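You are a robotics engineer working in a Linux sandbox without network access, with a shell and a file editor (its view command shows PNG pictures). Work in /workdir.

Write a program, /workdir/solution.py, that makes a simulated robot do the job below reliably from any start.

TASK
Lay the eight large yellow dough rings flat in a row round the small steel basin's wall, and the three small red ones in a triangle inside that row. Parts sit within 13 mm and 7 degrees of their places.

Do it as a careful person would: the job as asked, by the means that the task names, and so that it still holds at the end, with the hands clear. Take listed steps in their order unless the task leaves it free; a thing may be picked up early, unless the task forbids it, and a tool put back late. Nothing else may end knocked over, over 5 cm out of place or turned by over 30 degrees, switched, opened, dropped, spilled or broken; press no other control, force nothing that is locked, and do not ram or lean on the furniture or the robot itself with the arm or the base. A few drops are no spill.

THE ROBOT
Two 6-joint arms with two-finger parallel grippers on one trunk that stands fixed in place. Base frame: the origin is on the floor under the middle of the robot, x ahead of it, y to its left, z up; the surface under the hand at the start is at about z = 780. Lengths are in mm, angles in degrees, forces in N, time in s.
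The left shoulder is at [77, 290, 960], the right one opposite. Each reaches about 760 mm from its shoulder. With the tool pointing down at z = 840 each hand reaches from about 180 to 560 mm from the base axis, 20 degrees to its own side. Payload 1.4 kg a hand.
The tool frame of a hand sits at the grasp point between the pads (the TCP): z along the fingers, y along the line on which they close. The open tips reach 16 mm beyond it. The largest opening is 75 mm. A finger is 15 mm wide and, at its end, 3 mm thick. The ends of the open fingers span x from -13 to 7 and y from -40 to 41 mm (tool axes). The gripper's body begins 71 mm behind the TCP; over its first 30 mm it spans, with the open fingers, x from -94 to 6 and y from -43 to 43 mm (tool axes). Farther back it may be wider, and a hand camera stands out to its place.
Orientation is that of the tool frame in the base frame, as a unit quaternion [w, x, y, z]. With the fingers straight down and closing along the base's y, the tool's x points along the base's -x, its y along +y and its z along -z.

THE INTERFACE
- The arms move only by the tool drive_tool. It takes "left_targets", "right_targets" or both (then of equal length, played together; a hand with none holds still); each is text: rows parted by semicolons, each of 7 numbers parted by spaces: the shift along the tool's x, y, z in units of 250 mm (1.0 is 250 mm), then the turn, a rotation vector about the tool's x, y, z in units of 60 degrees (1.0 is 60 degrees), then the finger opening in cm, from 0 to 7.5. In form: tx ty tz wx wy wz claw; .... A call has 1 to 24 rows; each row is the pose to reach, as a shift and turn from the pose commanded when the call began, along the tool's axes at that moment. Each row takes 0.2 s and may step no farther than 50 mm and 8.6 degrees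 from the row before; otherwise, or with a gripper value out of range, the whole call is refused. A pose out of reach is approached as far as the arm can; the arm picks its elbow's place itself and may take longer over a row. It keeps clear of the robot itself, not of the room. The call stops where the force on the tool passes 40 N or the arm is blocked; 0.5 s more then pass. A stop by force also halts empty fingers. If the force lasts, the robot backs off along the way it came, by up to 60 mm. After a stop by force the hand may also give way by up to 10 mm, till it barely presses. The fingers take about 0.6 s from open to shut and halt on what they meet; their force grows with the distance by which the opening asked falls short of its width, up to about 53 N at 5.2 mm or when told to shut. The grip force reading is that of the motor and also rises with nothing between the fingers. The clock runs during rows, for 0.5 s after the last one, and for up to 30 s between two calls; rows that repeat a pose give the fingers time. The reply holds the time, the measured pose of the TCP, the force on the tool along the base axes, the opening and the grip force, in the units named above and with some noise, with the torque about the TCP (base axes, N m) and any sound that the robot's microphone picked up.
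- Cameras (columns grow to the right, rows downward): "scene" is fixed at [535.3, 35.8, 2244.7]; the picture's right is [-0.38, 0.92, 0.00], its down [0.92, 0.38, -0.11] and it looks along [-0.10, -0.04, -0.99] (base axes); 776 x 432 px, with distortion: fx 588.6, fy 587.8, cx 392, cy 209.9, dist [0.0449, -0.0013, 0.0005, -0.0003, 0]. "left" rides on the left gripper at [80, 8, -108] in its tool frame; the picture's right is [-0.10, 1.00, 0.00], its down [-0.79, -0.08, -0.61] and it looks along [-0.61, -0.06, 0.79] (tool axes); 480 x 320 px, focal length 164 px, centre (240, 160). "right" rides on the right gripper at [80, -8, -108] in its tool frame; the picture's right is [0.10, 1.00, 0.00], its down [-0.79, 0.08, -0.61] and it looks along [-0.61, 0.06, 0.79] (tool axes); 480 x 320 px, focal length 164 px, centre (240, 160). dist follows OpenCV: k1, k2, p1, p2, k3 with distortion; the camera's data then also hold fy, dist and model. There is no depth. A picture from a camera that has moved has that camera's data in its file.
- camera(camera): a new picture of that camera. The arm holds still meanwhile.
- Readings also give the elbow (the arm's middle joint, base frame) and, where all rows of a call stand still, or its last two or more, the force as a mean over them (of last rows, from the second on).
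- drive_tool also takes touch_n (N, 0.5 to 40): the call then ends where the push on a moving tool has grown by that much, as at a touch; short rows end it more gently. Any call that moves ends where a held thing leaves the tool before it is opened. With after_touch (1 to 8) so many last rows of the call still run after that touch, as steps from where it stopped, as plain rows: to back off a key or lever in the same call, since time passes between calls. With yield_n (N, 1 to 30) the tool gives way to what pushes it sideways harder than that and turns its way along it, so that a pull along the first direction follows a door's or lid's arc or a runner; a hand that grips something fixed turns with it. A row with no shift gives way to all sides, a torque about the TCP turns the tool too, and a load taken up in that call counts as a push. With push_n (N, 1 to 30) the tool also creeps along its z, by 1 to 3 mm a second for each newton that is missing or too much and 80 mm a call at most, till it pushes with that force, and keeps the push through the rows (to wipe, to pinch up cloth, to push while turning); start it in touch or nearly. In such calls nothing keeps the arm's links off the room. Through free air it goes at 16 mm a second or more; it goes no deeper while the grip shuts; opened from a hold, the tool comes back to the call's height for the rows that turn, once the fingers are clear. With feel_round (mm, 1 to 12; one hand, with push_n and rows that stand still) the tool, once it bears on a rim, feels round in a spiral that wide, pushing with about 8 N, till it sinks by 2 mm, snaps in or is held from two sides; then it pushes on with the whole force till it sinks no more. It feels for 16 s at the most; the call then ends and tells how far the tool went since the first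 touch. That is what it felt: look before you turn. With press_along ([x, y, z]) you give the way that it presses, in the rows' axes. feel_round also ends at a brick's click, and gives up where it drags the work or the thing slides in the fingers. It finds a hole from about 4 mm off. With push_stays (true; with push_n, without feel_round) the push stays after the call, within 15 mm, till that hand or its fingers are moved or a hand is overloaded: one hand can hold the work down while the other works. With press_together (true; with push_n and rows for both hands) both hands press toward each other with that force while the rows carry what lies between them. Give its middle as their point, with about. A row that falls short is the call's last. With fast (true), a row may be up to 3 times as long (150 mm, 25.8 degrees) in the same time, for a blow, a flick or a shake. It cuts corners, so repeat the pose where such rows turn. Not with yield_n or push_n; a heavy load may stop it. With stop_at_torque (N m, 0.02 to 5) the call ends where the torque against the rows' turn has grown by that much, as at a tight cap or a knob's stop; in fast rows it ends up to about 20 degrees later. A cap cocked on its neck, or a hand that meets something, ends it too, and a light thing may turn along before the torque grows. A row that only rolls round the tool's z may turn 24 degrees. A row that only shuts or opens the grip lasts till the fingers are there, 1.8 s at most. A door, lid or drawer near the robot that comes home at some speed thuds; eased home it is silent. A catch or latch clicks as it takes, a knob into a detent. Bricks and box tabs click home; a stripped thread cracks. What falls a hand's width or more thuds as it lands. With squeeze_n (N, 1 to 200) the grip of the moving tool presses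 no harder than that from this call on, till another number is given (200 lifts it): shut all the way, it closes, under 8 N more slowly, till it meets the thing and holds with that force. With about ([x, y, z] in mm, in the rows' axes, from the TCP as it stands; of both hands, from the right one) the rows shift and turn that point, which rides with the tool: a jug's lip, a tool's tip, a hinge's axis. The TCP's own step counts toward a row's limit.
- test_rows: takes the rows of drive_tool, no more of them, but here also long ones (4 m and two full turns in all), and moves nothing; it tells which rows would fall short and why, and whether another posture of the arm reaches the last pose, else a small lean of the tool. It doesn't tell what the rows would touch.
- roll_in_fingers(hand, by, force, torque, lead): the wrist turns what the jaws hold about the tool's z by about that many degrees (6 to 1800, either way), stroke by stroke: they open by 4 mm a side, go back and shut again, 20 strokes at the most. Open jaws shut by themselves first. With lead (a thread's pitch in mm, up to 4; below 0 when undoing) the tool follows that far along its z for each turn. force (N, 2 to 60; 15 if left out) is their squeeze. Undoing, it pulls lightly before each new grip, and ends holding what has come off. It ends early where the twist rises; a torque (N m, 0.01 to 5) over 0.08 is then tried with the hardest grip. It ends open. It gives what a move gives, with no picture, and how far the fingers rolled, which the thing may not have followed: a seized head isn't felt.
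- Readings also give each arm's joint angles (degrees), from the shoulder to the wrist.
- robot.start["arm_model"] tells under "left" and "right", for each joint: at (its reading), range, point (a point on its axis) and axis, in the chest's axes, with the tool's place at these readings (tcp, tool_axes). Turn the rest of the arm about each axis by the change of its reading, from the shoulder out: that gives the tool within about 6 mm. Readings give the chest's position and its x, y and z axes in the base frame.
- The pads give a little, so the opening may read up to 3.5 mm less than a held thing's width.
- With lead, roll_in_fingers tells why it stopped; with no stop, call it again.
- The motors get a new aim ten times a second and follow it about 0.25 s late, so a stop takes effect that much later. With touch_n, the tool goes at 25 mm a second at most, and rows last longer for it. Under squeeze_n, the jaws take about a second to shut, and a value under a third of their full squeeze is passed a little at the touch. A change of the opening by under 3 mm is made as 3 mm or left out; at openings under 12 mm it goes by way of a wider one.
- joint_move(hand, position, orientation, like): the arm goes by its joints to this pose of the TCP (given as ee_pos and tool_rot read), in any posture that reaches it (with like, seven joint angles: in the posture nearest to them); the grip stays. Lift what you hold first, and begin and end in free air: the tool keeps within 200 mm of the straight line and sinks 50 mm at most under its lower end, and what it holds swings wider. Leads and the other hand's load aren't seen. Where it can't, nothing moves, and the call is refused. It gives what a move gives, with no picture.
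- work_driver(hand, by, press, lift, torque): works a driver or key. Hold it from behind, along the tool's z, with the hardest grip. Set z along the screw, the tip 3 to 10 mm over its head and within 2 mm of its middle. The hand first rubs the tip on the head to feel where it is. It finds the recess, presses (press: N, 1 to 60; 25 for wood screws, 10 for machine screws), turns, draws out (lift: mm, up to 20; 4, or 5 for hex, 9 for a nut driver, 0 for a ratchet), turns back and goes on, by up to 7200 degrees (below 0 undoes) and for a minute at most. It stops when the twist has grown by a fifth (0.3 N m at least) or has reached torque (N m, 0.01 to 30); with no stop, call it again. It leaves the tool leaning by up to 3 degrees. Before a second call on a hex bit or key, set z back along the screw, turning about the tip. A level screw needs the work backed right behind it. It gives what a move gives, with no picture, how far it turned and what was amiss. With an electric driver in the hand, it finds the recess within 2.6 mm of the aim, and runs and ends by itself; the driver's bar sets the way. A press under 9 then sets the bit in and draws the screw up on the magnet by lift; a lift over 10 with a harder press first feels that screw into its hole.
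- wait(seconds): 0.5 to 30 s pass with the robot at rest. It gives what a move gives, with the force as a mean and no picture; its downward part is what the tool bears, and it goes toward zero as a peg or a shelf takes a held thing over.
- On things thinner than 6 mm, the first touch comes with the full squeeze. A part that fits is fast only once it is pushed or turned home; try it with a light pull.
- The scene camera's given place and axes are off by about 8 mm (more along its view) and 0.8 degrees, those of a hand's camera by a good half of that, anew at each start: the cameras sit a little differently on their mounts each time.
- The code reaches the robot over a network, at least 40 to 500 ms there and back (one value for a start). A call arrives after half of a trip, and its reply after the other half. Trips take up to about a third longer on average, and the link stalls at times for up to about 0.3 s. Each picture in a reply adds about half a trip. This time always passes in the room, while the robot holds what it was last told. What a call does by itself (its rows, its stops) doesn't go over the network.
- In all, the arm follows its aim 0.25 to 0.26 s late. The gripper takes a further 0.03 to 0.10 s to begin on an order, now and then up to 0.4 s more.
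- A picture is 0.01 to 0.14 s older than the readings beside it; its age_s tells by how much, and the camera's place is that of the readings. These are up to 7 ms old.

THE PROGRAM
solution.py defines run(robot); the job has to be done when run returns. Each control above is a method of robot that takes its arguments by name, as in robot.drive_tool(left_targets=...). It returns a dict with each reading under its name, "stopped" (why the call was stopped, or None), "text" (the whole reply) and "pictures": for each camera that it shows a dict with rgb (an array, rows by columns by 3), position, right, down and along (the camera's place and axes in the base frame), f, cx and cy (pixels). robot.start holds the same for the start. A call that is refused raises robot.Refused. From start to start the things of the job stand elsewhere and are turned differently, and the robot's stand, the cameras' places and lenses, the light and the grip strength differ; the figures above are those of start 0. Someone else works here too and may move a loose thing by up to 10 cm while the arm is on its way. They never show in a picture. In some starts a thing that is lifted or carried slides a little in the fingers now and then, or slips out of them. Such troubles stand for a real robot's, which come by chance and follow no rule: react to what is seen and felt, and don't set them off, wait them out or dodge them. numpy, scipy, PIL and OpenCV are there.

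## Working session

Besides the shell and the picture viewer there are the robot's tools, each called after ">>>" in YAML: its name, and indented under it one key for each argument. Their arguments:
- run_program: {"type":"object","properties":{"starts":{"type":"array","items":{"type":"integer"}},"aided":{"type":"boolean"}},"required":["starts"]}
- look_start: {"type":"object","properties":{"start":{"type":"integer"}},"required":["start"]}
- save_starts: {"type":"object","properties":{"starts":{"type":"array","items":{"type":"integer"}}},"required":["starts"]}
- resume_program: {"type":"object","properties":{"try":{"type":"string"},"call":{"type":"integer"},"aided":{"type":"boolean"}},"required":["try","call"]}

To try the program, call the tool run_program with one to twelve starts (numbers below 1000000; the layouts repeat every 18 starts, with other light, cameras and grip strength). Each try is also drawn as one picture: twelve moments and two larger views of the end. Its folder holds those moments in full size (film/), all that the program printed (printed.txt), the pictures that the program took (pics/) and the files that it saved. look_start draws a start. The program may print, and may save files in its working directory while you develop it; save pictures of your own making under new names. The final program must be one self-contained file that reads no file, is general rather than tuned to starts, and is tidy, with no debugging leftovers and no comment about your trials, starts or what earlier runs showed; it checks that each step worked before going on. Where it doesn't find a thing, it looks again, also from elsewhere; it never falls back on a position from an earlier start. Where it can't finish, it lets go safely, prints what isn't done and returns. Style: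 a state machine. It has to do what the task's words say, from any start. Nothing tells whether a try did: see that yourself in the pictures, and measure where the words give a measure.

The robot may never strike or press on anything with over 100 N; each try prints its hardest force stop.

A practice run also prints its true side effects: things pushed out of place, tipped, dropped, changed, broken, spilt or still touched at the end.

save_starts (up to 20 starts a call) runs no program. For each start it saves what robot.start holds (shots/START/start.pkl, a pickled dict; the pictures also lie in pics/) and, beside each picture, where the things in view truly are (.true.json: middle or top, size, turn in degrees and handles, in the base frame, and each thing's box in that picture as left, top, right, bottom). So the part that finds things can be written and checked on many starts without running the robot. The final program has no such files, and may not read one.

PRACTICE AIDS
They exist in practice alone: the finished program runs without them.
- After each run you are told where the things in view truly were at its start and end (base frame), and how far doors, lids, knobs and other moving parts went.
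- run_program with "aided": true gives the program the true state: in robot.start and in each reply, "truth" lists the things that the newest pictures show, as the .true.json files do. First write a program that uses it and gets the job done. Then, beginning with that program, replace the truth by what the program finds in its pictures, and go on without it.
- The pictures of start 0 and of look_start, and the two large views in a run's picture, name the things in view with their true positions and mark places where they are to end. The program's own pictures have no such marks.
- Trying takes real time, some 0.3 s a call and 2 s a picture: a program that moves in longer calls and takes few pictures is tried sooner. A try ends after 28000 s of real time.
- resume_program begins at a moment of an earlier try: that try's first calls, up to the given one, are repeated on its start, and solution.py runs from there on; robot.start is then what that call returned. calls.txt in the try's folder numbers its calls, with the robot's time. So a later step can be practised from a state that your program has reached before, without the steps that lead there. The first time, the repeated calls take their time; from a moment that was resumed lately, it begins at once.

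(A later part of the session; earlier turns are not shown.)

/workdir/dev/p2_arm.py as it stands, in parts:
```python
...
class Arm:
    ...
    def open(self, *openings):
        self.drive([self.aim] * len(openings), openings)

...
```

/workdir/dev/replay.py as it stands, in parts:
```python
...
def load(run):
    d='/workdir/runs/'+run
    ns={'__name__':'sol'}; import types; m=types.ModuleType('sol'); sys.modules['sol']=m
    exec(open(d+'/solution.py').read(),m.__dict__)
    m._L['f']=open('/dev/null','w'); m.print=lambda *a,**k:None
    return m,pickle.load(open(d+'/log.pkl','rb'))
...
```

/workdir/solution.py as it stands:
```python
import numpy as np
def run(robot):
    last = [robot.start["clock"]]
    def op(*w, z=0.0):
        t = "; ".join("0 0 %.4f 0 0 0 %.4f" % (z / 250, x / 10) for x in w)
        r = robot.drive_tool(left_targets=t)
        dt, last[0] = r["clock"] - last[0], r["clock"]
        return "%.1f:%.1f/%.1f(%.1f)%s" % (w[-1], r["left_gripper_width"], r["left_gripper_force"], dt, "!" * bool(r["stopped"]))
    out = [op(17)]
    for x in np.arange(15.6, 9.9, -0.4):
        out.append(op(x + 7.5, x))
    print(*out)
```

>>> resume_program:
  try: "011_start5"
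  call: 130
  aided: true

```text
start 5: the program ran to its end; ended at 306 s after 16 calls; force stops 0; side effects: rg yellow broken; rg yellow is still touched; picture: runs/013_start5/film.png
truly, at the start (base frame, mm): small steel basin middle [455.0, -65.0, 799.0], turned -87.0 degrees; large yellow dough ring middle [394.0, 383.0, 797.0], turned -168.0 degrees; large yellow dough ring middle [394.0, 299.0, 797.0], turned -133.0 degrees; large yellow dough ring middle [402.0, 215.0, 797.0], turned -160.0 degrees; large yellow dough ring middle [391.0, 114.0, 797.0], turned 30.0 degrees; large yellow dough ring middle [477.0, 389.0, 797.0], turned 94.0 degrees; large yellow dough ring middle [485.0, 302.0, 797.0], turned -162.0 degrees; large yellow dough ring middle [489.0, 215.0, 797.0], turned -10.0 degrees; large yellow dough ring middle [517.0, 127.0, 797.0], turned 8.0 degrees; small red dough ring middle [421.0, -356.0, 797.0], turned 94.0 degrees; small red dough ring middle [410.0, -463.0, 797.0], turned -58.0 degrees; small red dough ring middle [352.0, -506.0, 797.0], turned -42.0 degrees; narrow pastry board middle [426.0, -409.0, 786.0], turned -114.0 degrees; wide pastry board middle [441.0, 257.0, 786.0], turned -87.0 degrees
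truly, at the end (base frame, mm): small steel basin middle [455.0, -66.0, 799.0], turned -87.0 degrees; large yellow dough ring middle [393.0, 378.0, 798.0], turned -165.0 degrees; large yellow dough ring middle [510.0, -118.0, 789.0], turned -4.0 degrees; large yellow dough ring middle [402.0, 216.0, 797.0], turned -160.0 degrees; large yellow dough ring middle [528.0, -63.0, 789.0], turned 9.0 degrees; large yellow dough ring middle [477.0, 390.0, 797.0], turned 94.0 degrees; large yellow dough ring middle [485.0, 302.0, 797.0], turned -162.0 degrees; large yellow dough ring middle [489.0, 216.0, 797.0], turned -10.0 degrees; large yellow dough ring middle [517.0, 128.0, 797.0], turned 8.0 degrees; small red dough ring middle [421.0, -356.0, 797.0], turned 94.0 degrees; small red dough ring middle [410.0, -463.0, 797.0], turned -58.0 degrees; small red dough ring middle [352.0, -506.0, 797.0], turned -42.0 degrees; wide pastry board middle [441.0, 258.0, 786.0], turned -87.0 degrees; green water bottle middle [460.0, 642.0, 907.0], turned -90.0 degrees; hanging ring middle [672.0, 463.0, 785.0], turned to -0.4 degrees (shut -1.0, open 100.0); striped board middle [722.0, 309.0, 788.0], turned -73.0 degrees
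truly, parts that move: hanging ring turns from -1 (shut) to 100 (open) degrees: -0.4 at the start, -0.4 to -0.4 on the way, -0.4 at the end
17.0:17.0/0.1(1.3) 15.6:15.9/0.1(1.6) 15.2:15.0/0.1(1.5) 14.8:14.8/0.1(1.6) 14.4:14.6/0.0(1.6) 14.0:14.6/0.1(1.5) 13.6:13.4/0.7(1.5) 13.2:13.4/1.1(1.7) 12.8:13.3/0.6(1.3) 12.4:12.3/1.1(1.6) 12.0:12.3/0.8(1.7) 11.6:10.5/8.7(2.0) 11.2:11.4/2.6(1.7) 10.8:8.1/18.3(2.5)! 10.4:10.9/0.0(1.5) 10.0:10.1/1.1(1.6)
```

```bash
cd /workdir/runs; ls; for r in 001_start0 002_start1 003_start0 004_start5 004_start9 006_start5 007_start5 008_start5 008_start13; do [ -d $r ] || continue; echo "=== $r: $(grep -c squeeze_n $r/solution.py)"; done; for r in 006_start5 007_start5 008_start5 008_start13; do echo "=== $r"; grep -n "squeeze_n" $r/solution.py | cut -c1-170; cut -c1-200 $r/printed.txt | head -40; done
```

```text
002_start1
003_start0
004_start5
004_start9
005_start12
006_start5
007_start5
008_start13
008_start5
009_start5
009_start8
010_start5
010_start8
011_start5
011_start7
012_start5
013_start5
=== 002_start1: 
=== 003_start0: 0
=== 004_start5: 0
=== 004_start9: 0
=== 006_start5: 1
=== 007_start5: 7
=== 008_start5: 2
=== 008_start13: 2
=== 006_start5
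497:            r=a.send([a.cmd],0,squeeze_n=sq);P('grip',r['clock'],a.width,r[a.side+'_gripper_force'])
ik fail [526.3 147.  879.2] 38.43009705431504
ik fail [403.9 -97.  865.5] 22.364737278425284
ik fail [ 390.8 -170.   874.5] 69.42285588388856
ik fail [ 377.8 -243.   875.5] 132.4002414050052
ik fail [ 377.8 -243.   870.5] 124.95664395635806
ik fail [ 573.1 -175.8  875.8] 26.46637332038425
ik fail [ 573.1 -175.8  870.8] 25.62333735857304
ik fail [ 521.7 -124.7  936.3] 54.48157026412586
=== 007_start5
485:                e=a.move(tcp(ring,h),R,grip=op,hold=3,learn=h>0,squeeze_n=200)
490:            if mode=='A': k=dict(squeeze_n=3);G(0,**k);pic(a,mode+'1');W()
491:            if mode=='B': G(0,squeeze_n=2);W();pic(a,mode+'1');G(a.width-0.5);W()
492:            if mode=='C': G(0,8,squeeze_n=1);pic(a,mode+'1');W()
493:            if mode=='D': G(0,squeeze_n=3);pic(a,mode+'1');W()
494:            if mode=='E': G(0,squeeze_n=1.5);pic(a,mode+'1');W()
496:            if mode=='G': G(9,squeeze_n=2);pic(a,mode+'1');W()
=== 008_start5
480:                e=a.move(tcp(ring,h),R,grip=25,hold=3,learn=h>0,squeeze_n=200)
488:            t0=a.r['clock'];a.send([a.cmd],g0,squeeze_n=sq);st(t0);p0=a.p.copy()
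drive_tool stopped in row 4 (left hand): the held thing left the tool; the commanded pose is now the measured one
drive_tool stopped in row 5 (left hand): the held thing left the tool; the commanded pose is now the measured one
drive_tool stopped in row 2 (left hand): the held thing left the tool; the commanded pose is now the measured one
drive_tool stopped in row 4 (left hand): the force on the tool passed its limit at 40 N (the readings are from after the stop); the commanded pose is now the measured one
drive_tool stopped in row 3 (left hand): the held thing left the tool; the commanded pose is now the measured one
drive_tool stopped in row 3 (left hand): the held thing left the tool; the commanded pose is now the measured one
drive_tool stopped in row 4 (right hand): the held thing left the tool; the commanded pose is now the measured one
drive_tool stopped in row 4 (right hand): the held thing left the tool; the commanded pose is now the measured one
=== 008_start13
480:                e=a.move(tcp(ring,h),R,grip=25,hold=3,learn=h>0,squeeze_n=200)
488:            t0=a.r['clock'];a.send([a.cmd],g0,squeeze_n=sq);st(t0);p0=a.p.copy()
drive_tool stopped in row 1 (left hand): the held thing left the tool; the commanded pose is now the measured one
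drive_tool stopped in row 3 (left hand): the force on the tool passed its limit at 40 N (the readings are from after the stop); the commanded pose is now the measured one
drive_tool stopped in row 1 (left hand): the held thing left the tool; the commanded pose is now the measured one
drive_tool stopped in row 4 (left hand): the held thing left the tool; the commanded pose is now the measured one
drive_tool stopped in row 7 (left hand): the held thing left the tool; the commanded pose is now the measured one
drive_tool stopped in row 4 (right hand): the held thing left the tool; the commanded pose is now the measured onegrep: 002_start1/solution.py: No such file or directory
```

```bash
cd /workdir/runs; ls 007_start5 008_start5 006_start5; sed -n 478,503p 007_start5/solution.py | cut -c1-220; for r in 007_start5; do for f in $r/*.txt; do case $f in *calls*|*printed*) ;; *) echo "--- $f"; cut -c1-230 $f | head -70;; esac; done; done
```

```text
006_start5:
calls.txt
film
film.png
log.pkl
out.txt
pics
printed.txt
solution.py

007_start5:
calls.txt
film
film.png
log.pkl
out.txt
pics
printed.txt
solution.py

008_start5:
calls.txt
film
film.png
log.pkl
out.txt
pics
printed.txt
solution.py
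            for _ in range(n):
                t0=a.r['clock'];a.call('wait',seconds=1);st('wait',t0)
        for t,mode in zip(Y,'ABCDEFGH'):
            kind='yellow';c=np.array(t['centre']);R=a.ori(c,12,0);ring=Ring(kind,c.copy());P('RING',mode,c)
            off=0 if mode in 'DEH' else 1;op=70 if mode in 'DE' else 4 if mode=='H' else 26
            def tcp(ring,h): return ring.centre+R[:,1]*ring.radius*off+UP*(h-5)-R@np.array([3,0,16.])
            for h in (60,35,14,0):
                e=a.move(tcp(ring,h),R,grip=op,hold=3,learn=h>0,squeeze_n=200)
                if h in(60,0): continue
                v,r=pic(a,'pick%d'%h);g=locate_ring(v,Ring(kind,ring.centre),12,(10,10,10))
                if g is not None: ring=g
            P(e);k={}
            if mode=='A': k=dict(squeeze_n=3);G(0,**k);pic(a,mode+'1');W()
            if mode=='B': G(0,squeeze_n=2);W();pic(a,mode+'1');G(a.width-0.5);W()
            if mode=='C': G(0,8,squeeze_n=1);pic(a,mode+'1');W()
            if mode=='D': G(0,squeeze_n=3);pic(a,mode+'1');W()
            if mode=='E': G(0,squeeze_n=1.5);pic(a,mode+'1');W()
            if mode=='F': G(14);G(10.7);pic(a,mode+'1');W()
            if mode=='G': G(9,squeeze_n=2);pic(a,mode+'1');W()
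            if mode=='H': G(22);G(25.1);pic(a,mode+'0');G(28.2);pic(a,mode+'1');W()
            t0=a.r['clock'];a.move(a.p+[0,0,30],R,**k);st('lift',t0);v,r=pic(a,mode+'lift');P(near(r,c+[0,0,30]))
            t0=a.r['clock'];a.move(a.p+[0,0,-28],R,learn=False,**k);st('down',t0)
            G(op,2);a.move(a.p+[0,0,50],R);v,r=pic(a,mode+'after');P(near(r,c))
    finally:
        pickle.dump((robot.start,log),open('log.pkl','wb'))
--- 007_start5/out.txt
RING A [394. 383. 797.]
[-2.9 -0.1  1.7]
    grip 0 x1 {'squeeze_n': 3} dt 2.0 11.2 2.7
    wait dt 2.4 11.1 2.1
    wait dt 1.8 11.1 1.4
    lift dt 1.9 6.9 35.5
([399.0, 383.0, 827.0], 1)
    down dt 2.6 6.4 5.4
    grip 26 x2 {} dt 1.4 26.3 0.1
([396.0, 382.0, 797.0], 0)
RING B [394. 299. 797.]
[-2.  -0.5  0.6]
    grip 0 x1 {'squeeze_n': 2} dt 2.0 11.7 1.6
    wait dt 1.9 11.6 1.8
    wait dt 1.8 11.6 2.0
    grip 11.1 x1 {} dt 2.9 11.4 1.3
    wait dt 1.8 11.4 0.9
    wait dt 1.8 11.4 0.6
    lift dt 1.9 11.4 1.2
([401.0, 297.0, 827.0], 0)
    down dt 2.1 11.4 0.5
    grip 26 x2 {} dt 1.4 26.4 0.0
([399.0, 298.0, 797.0], 0)
RING C [402. 215. 797.]
[1.  0.3 1. ]
    grip 0 x8 {'squeeze_n': 1} dt 7.2 17.6 0.6
    wait dt 2.4 13.7 1.0
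    wait dt 1.9 13.7 0.9
    lift dt 1.8 7.5 24.5
([409.0, 213.0, 826.0], 1)
    down dt 2.3 6.5 5.3
    grip 26 x2 {} dt 1.4 25.5 0.1
([407.0, 213.0, 797.0], 0)
RING D [391. 114. 797.]
[-0.2  0.5  2.2]
    grip 0 x1 {'squeeze_n': 3} dt 2.2 49.9 7.7
    wait dt 2.3 48.8 2.1
    wait dt 1.9 48.8 1.9
    lift dt 2.3 44.5 4.4
([389.0, 112.0, 822.0], 4)
    down dt 2.1 44.5 4.3
    grip 70 x2 {} dt 1.5 69.5 0.1
([390.0, 111.0, 797.0], 0)
RING E [477. 389. 797.]
[-0.9 -0.5  0.9]
    grip 0 x1 {'squeeze_n': 1.5} dt 2.2 51.5 0.9
    wait dt 2.4 51.5 1.0
    wait dt 1.8 51.5 1.3
    lift dt 1.9 47.8 1.8
([476.0, 385.0, 822.0], 1)
    down dt 2.2 47.8 1.7
    grip 70 x2 {} dt 1.4 69.8 0.1
([476.0, 385.0, 797.0], 0)
RING F [485. 302. 797.]
[3.1 0.9 7.3]
    grip 14 x1 {} dt 1.3 14.2 0.0
    grip 10.7 x1 {} dt 1.5 10.4 0.9
    wait dt 2.3 10.4 0.8
    wait dt 1.9 10.4 1.2
    lift dt 1.6 10.1 0.0
([489.0, 302.0, 797.0], 0)
    down dt 2.2 10.1 0.5
    grip 26 x2 {} dt 1.4 26.3 0.2
([491.0, 302.0, 797.0], 0)
RING G [489. 215. 797.]
[ 1.5 -0.2  2.8]
    grip 9 x1 {'squeeze_n': 2} dt 2.1 10.8 2.4
    wait dt 2.3 10.5 1.2
    wait dt 1.9 10.5 1.4
    lift dt 1.8 10.5 1.6
```

```bash
cd /workdir/runs; sed -n 468,500p 008_start5/solution.py | cut -c1-220; for r in 008_start5 008_start13; do for f in $r/*.txt; do case $f in *calls*|*printed*) ;; *) echo "--- $f"; cut -c1-250 $f | head -30;; esac; done; done
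```

```text
    try:
        for a,sg in ((Rr,-1),(L,1)):
            p=np.array([300,sg*420.,1000]);a.move(p,a.ori(p,0,0))
        r=L.call('camera','scene',camera='scene');T=r['truth']
        Y=[t for t in T if 'yellow dough ring' in t['name']]+[t for t in T if 'red dough ring' in t['name']]
        first=abs(Y[0]['centre'][0]-394)+abs(Y[0]['centre'][1]-383)<4
        modes=[(10.5,200),(10,200),(9.5,200),(9,200),(8.5,200),(8,200),(7.5,200),(7,200),(10.5,200),(10,200),(9,200)] if first else [(10,2),(9.5,2),(9,2),(8.5,2),(8,2),(9,4),(9.5,4),(9,3),(10,2),(9.5,3),(9,2)]
        for t,(g0,sq) in zip(Y,modes):
            kind='yellow' if 'yellow' in t['name'] else 'red';a=L if kind=='yellow' else Rr
            c=np.array(t['centre']);R=a.ori(c,np.clip((apart(c,a.K.pt[0])-400)/5,3,30),0);ring=Ring(kind,c.copy());out=[]
            def tcp(ring,h): return ring.centre+R[:,1]*ring.radius+UP*(h-5)-R@np.array([3,0,16.])
            for h in (60,35,14,0):
                e=a.move(tcp(ring,h),R,grip=25,hold=3,learn=h>0,squeeze_n=200)
                if h==60: continue
                if h==0:
                    if norm(e)>2.5: e=a.move(tcp(ring,h),R,hold=3,learn=False)
                    continue
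                v,r=pic(a,'pick%d'%h);g=locate_ring(v,Ring(kind,ring.centre),20,(10,10,10))
                if g is not None: ring=g
            def st(t0): out.append('%.1fs %.1f/%.1f'%(a.r['clock']-t0,a.width,a.force))
            t0=a.r['clock'];a.send([a.cmd],g0,squeeze_n=sq);st(t0);p0=a.p.copy()
            t0=a.r['clock'];a.move(p0+[0,0,30],R);st(t0)
            t0=a.r['clock'];a.move(p0+[-40,40,40],R@Rz(40));st(t0)
            t0=a.r['clock'];a.move(p0+[0,0,30],R);st(t0)
            v,r=pic(a,'lift %s %s'%(g0,sq));n1=near(r,c+[0,0,30])
            t0=a.r['clock'];a.move(p0+[0,0,2],R,learn=False);st(t0)
            a.send([a.cmd],20);a.move(a.p+[0,0,50],R);v,r=pic(a,'after');P(kind,g0,sq,e,out,n1,near(r,c))
    finally:
        pickle.dump((robot.start,log),open('log.pkl','wb'))
--- 008_start5/out.txt
yellow 10.5 200 [-1.5 -0.6  1.4] ['1.2s 11.1/2.9', '1.7s 10.9/1.9', '2.8s 10.9/1.9', '2.8s 10.9/1.4', '2.2s 10.9/1.8'] ([401.0, 384.0, 826.0], 1) ([395.0, 383.0, 797.0], 0)
yellow 10 200 [ 0.4 -0.7  1.1] ['1.2s 10.9/5.5', '1.7s 10.4/3.3', '2.8s 10.4/2.9', '2.9s 10.4/3.3', '2.2s 10.4/3.6'] ([400.0, 305.0, 824.0], 1) ([394.0, 304.0, 797.0], 0)
yellow 9.5 200 [1.5 2.2 1.6] ['1.2s 10.1/7.2', '1.8s 9.6/4.1', '2.8s 9.6/4.2', '2.9s 9.5/4.0', '2.1s 9.8/4.5'] ([408.0, 220.0, 813.0], 2) ([403.0, 221.0, 797.0], 0)
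yellow 9 200 [ 0.9  0.3 -0.6] ['1.3s 10.7/7.0', '1.9s 9.8/0.0', '2.8s 8.8/0.0', '2.9s 8.8/0.1', '2.2s 8.8/0.5'] ([394.0, 115.0, 797.0], 1) ([391.0, 115.0, 796.0], 1)
yellow 8.5 200 [1.7 3.6 0.6] ['1.2s 9.5/8.7', '1.9s 9.1/7.3', '2.9s 9.0/6.8', '2.8s 9.0/7.0', '2.2s 9.0/6.5'] ([484.0, 395.0, 829.0], 1) ([486.0, 394.0, 797.0], 0)
yellow 8 200 [ 0.9 -0.8  1.6] ['1.2s 9.6/18.7', '1.2s 8.1/2.1', '2.9s 8.1/2.2', '3.1s 8.1/2.3', '2.1s 7.9/1.6'] ([482.0, 312.0, 798.0], 2) ([482.0, 312.0, 797.0], 1)
yellow 7.5 200 [-0.8 -1.2  0.2] ['1.3s 8.8/20.1', '1.5s 7.8/0.0', '2.8s 7.8/0.1', '2.9s 7.8/0.0', '2.1s 7.7/0.1'] ([487.0, 215.0, 797.0], 1) ([486.0, 211.0, 797.0], 1)
yellow 7 200 [-10.6  -0.5   1. ] ['1.3s 8.7/20.1', '2.0s 7.2/0.0', '2.9s 4.3/26.0', '3.5s 7.3/0.0', '2.1s 7.2/0.0'] ([508.0, 133.0, 797.0], 0) ([511.0, 129.0, 797.0], 0)
red 10.5 200 [ 1.2 -4.6  9.7] ['1.2s 10.1/0.7', '1.9s 10.1/0.1', '2.8s 10.1/0.1', '2.9s 10.1/0.1', '2.1s 10.1/0.2'] ([423.0, -356.0, 796.0], 0) ([424.0, -357.0, 796.0], 0)
red 10 200 [ 1.1  1.4 11.8] ['1.3s 10.1/0.7', '1.8s 9.9/0.0', '2.9s 9.9/0.1', '2.9s 9.9/0.1', '2.4s 9.9/0.1'] ([412.0, -462.0, 797.0], 0) ([412.0, -462.0, 797.0], 0)
red 9 200 [ 1.4 -9.5  4.7] ['1.2s 10.3/11.5', '1.7s 8.5/1.5', '2.9s 9.2/5.1', '2.2s 9.1/5.6', '3.5s 9.1/4.6'] ([335.0, -476.0, 813.0], 91) ([314.0, -467.0, 784.0], 178)
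--- 008_start13/out.txt
yellow 10 2 [1.1 1.  1.4] ['1.6s 10.0/35.4', '0.6s 10.0/2.9', '2.6s 10.4/5.0', '2.9s 10.2/3.4', '1.4s 10.4/5.4'] ([298.0, 462.0, 791.0], 6) ([297.0, 459.0, 785.0], 0)
yellow 9.5 2 [-13.   -6.6  -8.2] ['5.5s 16.2/3.2', '1.9s 12.4/0.6', '2.6s 8.0/0.0', '2.6s 8.0/0.1', '1.2s 8.0/0.2'] ([317.0, 361.0, 796.0], 33) ([309.0, 350.0, 793.0], 23)
yellow 9 2 [ 7.1 -0.8  6.9] ['2.3s 9.6/0.1', '1.5s 9.6/0.0', '2.6s 9.6/0.1', '2.6s 9.6/0.1', '1.5s 9.6/0.1'] ([364.0, 289.0, 797.0], 0) ([364.0, 289.0, 797.0], 0)
yellow 8.5 2 [ 2.6 -1.2  2.4] ['2.1s 12.0/2.4', '1.6s 9.0/1.8', '2.6s 9.0/1.7', '2.6s 9.0/1.6', '1.7s 9.0/1.6'] ([368.0, 197.0, 833.0], 0) ([369.0, 196.0, 797.0], 1)
yellow 8 2 [-2.7 -2.4 -0.3] ['2.3s 8.4/0.1', '1.5s 8.4/0.1', '2.6s 8.4/0.0', '2.6s 8.4/0.0', '1.5s 8.4/0.0'] ([437.0, 489.0, 797.0], 0) ([437.0, 489.0, 797.0], 0)
yellow 9 4 [1.7 1.2 2.1] ['1.5s 10.4/5.9', '1.4s 10.0/3.4', '2.6s 10.0/3.3', '2.6s 10.0/3.8', '1.6s 10.0/3.7'] ([478.0, 378.0, 830.0], 1) ([480.0, 376.0, 797.0], 0)
yellow 9.5 4 [ 1.5 -1.4  1. ] ['1.6s 10.6/4.7', '1.7s 9.6/3.2', '2.6s 10.0/0.1', '2.6s 10.0/0.1', '1.5s 10.0/0.1'] ([478.0, 285.0, 797.0], 1) ([478.0, 284.0, 796.0], 1)
yellow 9 3 [ 2.6 -0.2  1.8] ['1.6s 10.8/3.6', '1.5s 10.4/1.8', '2.6s 10.4/2.0', '2.6s 9.6/0.2', '1.9s 9.6/0.0'] ([470.0, 214.0, 797.0], 0) ([470.0, 214.0, 797.0], 0)
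red 10 2 [ 8.1 -0.7 12.7] ['2.0s 12.6/2.1', '1.3s 8.8/0.1', '2.6s 8.8/0.2', '2.6s 8.8/0.1', '1.5s 9.2/2.3'] ([418.0, -188.0, 793.0], 35) ([419.0, -187.0, 793.0], 31)
red 9.5 3 [-4.2 -2.3 16.6] ['2.3s 10.4/29.7', '1.4s 10.4/4.4', '2.6s 10.4/4.2', '2.6s 10.4/4.5', '1.6s 10.2/3.8'] ([401.0, -247.0, 820.0], 39) ([402.0, -248.0, 793.0], 33)
red 9 2 [ 0.1 -1.   7.3] ['5.5s 14.2/3.0', '1.9s 9.4/0.1', '2.6s 9.4/0.1', '2.6s 9.4/0.1', '1.4s 9.2/0.1'] ([393.0, -308.0, 791.0], 25) ([393.0, -308.0, 791.0], 25)
```

```bash
cd /workdir/runs; sed -n 70,100p 007_start5/out.txt; ls 007_start5/film | head -20; cut -c1-200 006_start5/out.txt | head -60; python - <<'EOF'
import pickle
st,log=pickle.load(open('/workdir/runs/008_start5/log.pkl','rb'))
n=0
for e in log:
    s=str(e[:2])
    if 'squeeze_n' in s and s.count(';')==0 and n<3: print(s[:300]); n+=1
st,log=pickle.load(open('/workdir/runs/011_start7/log.pkl','rb'))
for i in (174,192,256): print(log[i][2]['text'][:420].replace('\n',' | '))
EOF
```

```text
    lift dt 1.8 10.5 1.6
([496.0, 214.0, 823.0], 1)
    down dt 2.2 10.5 1.6
    grip 26 x2 {} dt 1.4 25.5 0.0
([496.0, 215.0, 797.0], 0)
RING H [517. 127. 797.]
[-1.9  0.8  1.4]
    grip 22 x1 {} dt 1.3 21.8 0.0
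    grip 25.1 x1 {} dt 1.5 22.4 0.1
    grip 28.2 x1 {} dt 6.4 22.8 0.0
    wait dt 2.3 22.8 0.0
    wait dt 1.9 22.8 0.0
    lift dt 1.8 22.8 0.1
([519.0, 130.0, 821.0], 7)
    down dt 2.2 22.9 0.0
    grip 4 x2 {} dt 1.6 4.2 0.0
([522.0, 129.0, 797.0], 0)
00_0s.png
01_11s.png
02_30s.png
03_43s.png
04_61s.png
05_81s.png
06_99s.png
07_117s.png
08_140s.png
09_155s.png
10_182s.png
11_213s.png
right 75 75.0 0.1
right 50 50.1 0.0
right 26 26.0 0.0
right 14 14.0 0.2
right 0 0.0 39.4
left 75 75.0 0.1
left 50 50.1 0.0
left 26 26.0 0.1
left 14 14.0 0.1
left 0 0.0 39.0
RING yellow [391. 114. 797.] 4
45 err [-1.6  1.6 -1.3] (array([393.2, 112.7, 796.1]), array([-0., -0.,  1.]), np.float64(0.88)) ([391.0, 114.0, 797.0], 0, [54.0, 54.0, 10.0]) [-1.2, 0.3, 1.9]
14 err [-1.2  0.   0.8] (array([392.9, 112.3, 797. ]), array([-0., -0.,  1.]), np.float64(0.81)) ([391.0, 114.0, 797.0], 0, [54.0, 54.0, 10.0]) [-0.2, -0.2, 1.5]
0 err [ 1.  -0.9  1.1] (array([392.7, 111.9, 797.2]), array([-0.,  0.,  1.]), np.float64(0.75)) ([391.0, 114.0, 797.0], 0, [54.0, 54.0, 10.0]) [-0.3, 0.9, 1.1]
grip 59.4 10.7 2.7
grip 61.4 5.3 2.3
([398.0, 111.0, 798.0], 2, [54.0, 54.0, 10.0])
lift 6.0 ([399.0, 110.0, 849.0], 2, [54.0, 54.0, 10.0]) None
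carried 100 6.0 ([454.0, 7.0, 856.0], 8, [54.0, 54.0, 10.0]) [455.   9. 788.]
low 6.0 ([452.0, 8.0, 795.0], 8, [54.0, 54.0, 10.0])
down 2 [-1.6  0.1  0.8] 6.0 ([453.0, 8.0, 792.0], 8, [54.0, 54.0, 10.0]) [-4.8, 3.2, 0.8]
down -3 [-1.   0.1  4.1] 6.1 ([453.0, 8.0, 791.0], 5, [54.0, 54.0, 10.0]) [-0.5, 1.0, 2.9]
released 18.1 ([454.0, 8.0, 789.0], 1, [54.0, 54.0, 10.0])
left ([454.0, 8.0, 789.0], 1, [54.0, 54.0, 10.0]) r 73.00684899377592 81.6
RING yellow [517. 127. 797.] 2
45 err [-0.5  1.6 -2.6] (array([519.9, 125.1, 794.5]), array([-0.,  0.,  1.]), np.float64(0.91)) ([517.0, 127.0, 797.0], 0, [54.0, 54.0, 10.0]) [-5.6, 1.7, -0.4]
14 err [-4.8 -0.  -9. ] (array([519.4, 122.9, 796.5]), array([-0.,  0.,  1.]), np.float64(0.74)) ([517.0, 127.0, 797.0], 0, [54.0, 54.0, 10.0]) [-0.2, -0.3, 1.2]
0 err [-0.8  1.8 -0.6] (array([519.6, 124.1, 795.8]), array([-0.,  0.,  1.]), np.float64(0.76)) ([517.0, 127.0, 797.0], 0, [54.0, 54.0, 10.0]) [-6.4, 2.8, 1.4]
grip 95.5 11.4 1.9
grip 96.9 11.3 1.1
([523.0, 124.0, 797.0], 1, [54.0, 54.0, 10.0])
lift 6.6 ([522.0, 122.0, 842.0], 2, [54.0, 54.0, 10.0]) None
carried 75 6.8 ([383.0, -29.0, 845.0], 8, [54.0, 54.0, 10.0]) [387.5 -26.  788. ]
low 6.8 ([381.0, -19.0, 792.0], 8, [54.0, 54.0, 10.0])
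down 2 [ 0.9 -2.7 -4. ] 6.8 ([397.0, -36.0, 801.0], 8, [54.0, 54.0, 10.0]) [-3.0, 1.8, -0.8]
down -3 [ 1.1  0.1 -3.4] 6.8 ([396.0, -34.0, 795.0], 8, [54.0, 54.0, 10.0]) [3.2, -4.1, -1.2]
released 17.8 ([397.0, -33.0, 789.0], 1, [54.0, 54.0, 10.0])
left ([397.0, -33.0, 789.0], 1, [54.0, 54.0, 10.0]) r 66.24198064671678 117.3
RING yellow [402. 215. 797.] 6
45 err [-2.8 -0.1 -9.3] (array([403.3, 211.1, 795.8]), array([-0., -0.,  1.]), np.float64(0.86)) ([402.0, 215.0, 797.0], 0, [54.0, 54.0, 10.0]) [0.2, 0.5, 1.2]
14 err [-0.7  0.7 -3.7] (array([403.6, 211.3, 795.9]), array([ 0., -0.,  1.]), np.float64(0.77)) ([402.0, 215.0, 797.0], 0, [54.0, 54.0, 10.0]) [-0.1, 0.2, 1.9]
0 err [-2.   0.7 -0.3] (array([402.9, 211.9, 796.3]), array([ 0., -0.,  1.]), np.float64(0.71)) ([402.0, 215.0, 797.0], 0, [54.0, 54.0, 10.0]) [-0.3, 0.4, 4.2]
grip 132.3 11.4 4.5
grip 134.2 6.0 24.1
([407.0, 210.0, 798.0], 3, [54.0, 54.0, 10.0])
lift 6.2 ([410.0, 209.0, 851.0], 3, [54.0, 54.0, 10.0]) None
carried 10 6.2 ([397.0, -33.0, 789.0], 1, [54.0, 54.0, 10.0]) [ 384. -106.  788.]
low 6.2 ([397.0, -33.0, 789.0], 1, [54.0, 54.0, 10.0])
down 2 None 6.2 ([397.0, -33.0, 789.0], 1, [54.0, 54.0, 10.0]) [0.7, -0.3, -1.9]
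down -3 None 6.2 ([397.0, -33.0, 789.0], 1, [54.0, 54.0, 10.0]) [0.7, -0.3, -1.9]
released 18.3 ([397.0, -33.0, 789.0], 1, [54.0, 54.0, 10.0])
left ([397.0, -33.0, 789.0], 1, [54.0, 54.0, 10.0]) r 66.24198064671678 144.8
RING red [ 421. -356.  797.] 4
45 err [-0.9 -1.3 -1. ] (array([ 427. , -362.2,  792. ]), array([ 0., -0.,  1.]), np.float64(0.93)) ([421.0, -356.0, 797.0], 0, [38.0, 38.0, 10.0]) [-0.3, 0.6, 0.4]
14 err [-0.2 -0.2 -0.9] (array([ 426.6, -361.6,  792. ]), array([-0.,  0.,  1.]), np.float64(0.77)) ([422.0, -357.0, 797.0], 0, [38.0, 38.0, 10.0]) [-0.6, 1.7, 2.2]
0 err [ 2.6 -1.  10.1] (array([ 425.7, -361.3,  791.3]), array([0., 0., 1.]), np.float64(0.75)) ([422.0, -357.0, 796.0], 1, [38.0, 38.0, 10.0]) [-0.1, 0.0, 8.9]
grip 164.4 0.0 0.7
grip 165.9 0.0 0.4
([422.0, -357.0, 796.0], 0, [38.0, 38.0, 10.0])
lift 0.0 ([422.0, -357.0, 797.0], 0, [38.0, 38.0, 10.0]) None
clock: 328.3 | left_ee_pos: [346.8, 428.4, 810.0] | left_tool_rot: [-0.03, 0.383, 0.923, 0.014] | left_wrist_force: [0.5, 0.5, 3.3] | left_mean force: [1.6, -0.79, 7.89] | left_wrist_torque: [-0.03, -0.01, 0.04] | left_gripper_width: 9.8 | left_gripper_force: 7.1 | left_joint angles: [-15.3, 26.2, 0.0, 114.1, 41.4, 93.4, -60.4] | left_elbow: [191.9, 335.8, 1197.0] | right_ee_pos: [126.1, -556.1, 1004.2] | right_tool_rot: [-0.009, 0.605, 0
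clock: 358.7 | left_ee_pos: [328.1, 310.0, 807.4] | left_tool_rot: [-0.004, -0.482, 0.875, 0.041] | left_wrist_force: [0.2, 1.0, 1.4] | left_mean force: [-0.1, 0.69, 4.97] | left_wrist_torque: [0.01, -0.03, 0.06] | left_gripper_width: 12.7 | left_gripper_force: 0.1 | left_joint angles: [-6.8, 19.7, 0.0, 123.4, 39.0, 94.2, 50.9] | left_elbow: [168.0, 312.9, 1209.0] | right_ee_pos: [125.9, -556.2, 1004.3] | right_tool_rot: [-0.009, 0.605, 0
clock: 472.2 | left_ee_pos: [454.5, 189.2, 811.7] | left_tool_rot: [-0.017, 0.639, 0.768, 0.023] | left_wrist_force: [-0.1, -0.7, 0.6] | left_mean force: [-0.53, 0.34, 2.15] | left_wrist_torque: [-0.01, -0.01, -0.02] | left_gripper_width: 10.1 | left_gripper_force: 6.2 | left_joint angles: [22.1, 44.1, 0.0, 83.0, 53.9, 93.1, -57.3] | left_elbow: [248.9, 223.1, 1150.0] | right_ee_pos: [125.7, -556.4, 1004.3] | right_tool_rot: [-0.009, 0.60
```

```bash
cd /workdir; cat > solution.py <<'EOF'
import numpy as np
def run(robot):
    last = [robot.start["clock"]]
    def op(*rows):
        t = "; ".join("0 0 %.5f 0 0 0 %.4f" % (z / 250, x / 10) for z, x in rows)
        r = robot.drive_tool(left_targets=t)
        dt, last[0] = r["clock"] - last[0], r["clock"]
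        return "%.1f:%.1f/%.1f(%.1f)%s" % (rows[-1][1], r["left_gripper_width"], r["left_gripper_force"], dt, "!" * bool(r["stopped"]))
    out = []
    for x in (11.6, 12.4, 12.0, 11.8, 11.6, 11.5, 11.4, 11.3, 11.2, 11.1, 11.0, 10.9, 10.8, 10.7, 10.6, 10.5, 10.4, 10.3, 10.2, 10.1, 10.0, 9.8, 9.6, 9.4, 9.2, 9.0):
        out.append(op((-2.0, x + 7.5), (0.0, x)))
    print(*out)
EOF
```

```text
(no output)
```

>>> resume_program:
  try: "011_start5"
  call: 130
  aided: true

```text
start 5: the program ran to its end; ended at 322 s after 26 calls; force stops 0; side effects: rg yellow broken; rg yellow is still touched; picture: runs/014_start5/film.png
truly, at the start (base frame, mm): small steel basin middle [455.0, -65.0, 799.0], turned -87.0 degrees; large yellow dough ring middle [394.0, 383.0, 797.0], turned -168.0 degrees; large yellow dough ring middle [394.0, 299.0, 797.0], turned -133.0 degrees; large yellow dough ring middle [402.0, 215.0, 797.0], turned -160.0 degrees; large yellow dough ring middle [391.0, 114.0, 797.0], turned 30.0 degrees; large yellow dough ring middle [477.0, 389.0, 797.0], turned 94.0 degrees; large yellow dough ring middle [485.0, 302.0, 797.0], turned -162.0 degrees; large yellow dough ring middle [489.0, 215.0, 797.0], turned -10.0 degrees; large yellow dough ring middle [517.0, 127.0, 797.0], turned 8.0 degrees; small red dough ring middle [421.0, -356.0, 797.0], turned 94.0 degrees; small red dough ring middle [410.0, -463.0, 797.0], turned -58.0 degrees; small red dough ring middle [352.0, -506.0, 797.0], turned -42.0 degrees; narrow pastry board middle [426.0, -409.0, 786.0], turned -114.0 degrees; wide pastry board middle [441.0, 257.0, 786.0], turned -87.0 degrees
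truly, at the end (base frame, mm): small steel basin middle [455.0, -66.0, 799.0], turned -87.0 degrees; large yellow dough ring middle [394.0, 379.0, 798.0], turned -169.0 degrees; large yellow dough ring middle [510.0, -118.0, 789.0], turned -4.0 degrees; large yellow dough ring middle [402.0, 216.0, 797.0], turned -160.0 degrees; large yellow dough ring middle [528.0, -63.0, 789.0], turned 9.0 degrees; large yellow dough ring middle [478.0, 390.0, 797.0], turned 94.0 degrees; large yellow dough ring middle [485.0, 303.0, 797.0], turned -162.0 degrees; large yellow dough ring middle [489.0, 216.0, 797.0], turned -10.0 degrees; large yellow dough ring middle [517.0, 128.0, 797.0], turned 8.0 degrees; small red dough ring middle [421.0, -356.0, 797.0], turned 94.0 degrees; small red dough ring middle [410.0, -463.0, 797.0], turned -58.0 degrees; small red dough ring middle [352.0, -506.0, 797.0], turned -42.0 degrees; wide pastry board middle [441.0, 258.0, 786.0], turned -87.0 degrees; green water bottle middle [460.0, 642.0, 907.0], turned -90.0 degrees; hanging ring middle [672.0, 463.0, 785.0], turned to -0.4 degrees (shut -1.0, open 100.0); striped board middle [722.0, 309.0, 788.0], turned -73.0 degrees
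truly, parts that move: hanging ring turns from -1 (shut) to 100 (open) degrees: -0.4 at the start, -0.4 to -0.4 on the way, -0.4 at the end
11.6:12.0/2.1(1.3) 12.4:12.7/0.6(1.7) 12.0:12.0/1.4(1.8) 11.8:12.1/0.7(1.8) 11.6:10.1/8.0(1.7) 11.5:10.7/12.8(1.3) 11.4:11.8/1.4(1.2) 11.3:14.6/0.8(1.7) 11.2:10.7/13.5(1.3) 11.1:10.9/17.3(1.9) 11.0:11.1/0.1(2.1)! 10.9:11.1/0.0(1.7) 10.8:11.1/0.0(1.8) 10.7:11.1/0.1(1.7) 10.6:10.1/0.0(1.8) 10.5:10.9/0.0(1.7) 10.4:10.9/0.0(1.7) 10.3:9.9/0.7(1.3) 10.2:9.9/0.1(1.7) 10.1:9.9/1.2(1.8) 10.0:9.8/0.7(1.7) 9.8:9.9/0.5(1.3) 9.6:10.1/0.1(1.2) 9.4:9.4/4.8(1.2) 9.2:9.4/1.0(1.8) 9.0:9.2/2.3(1.7)
```

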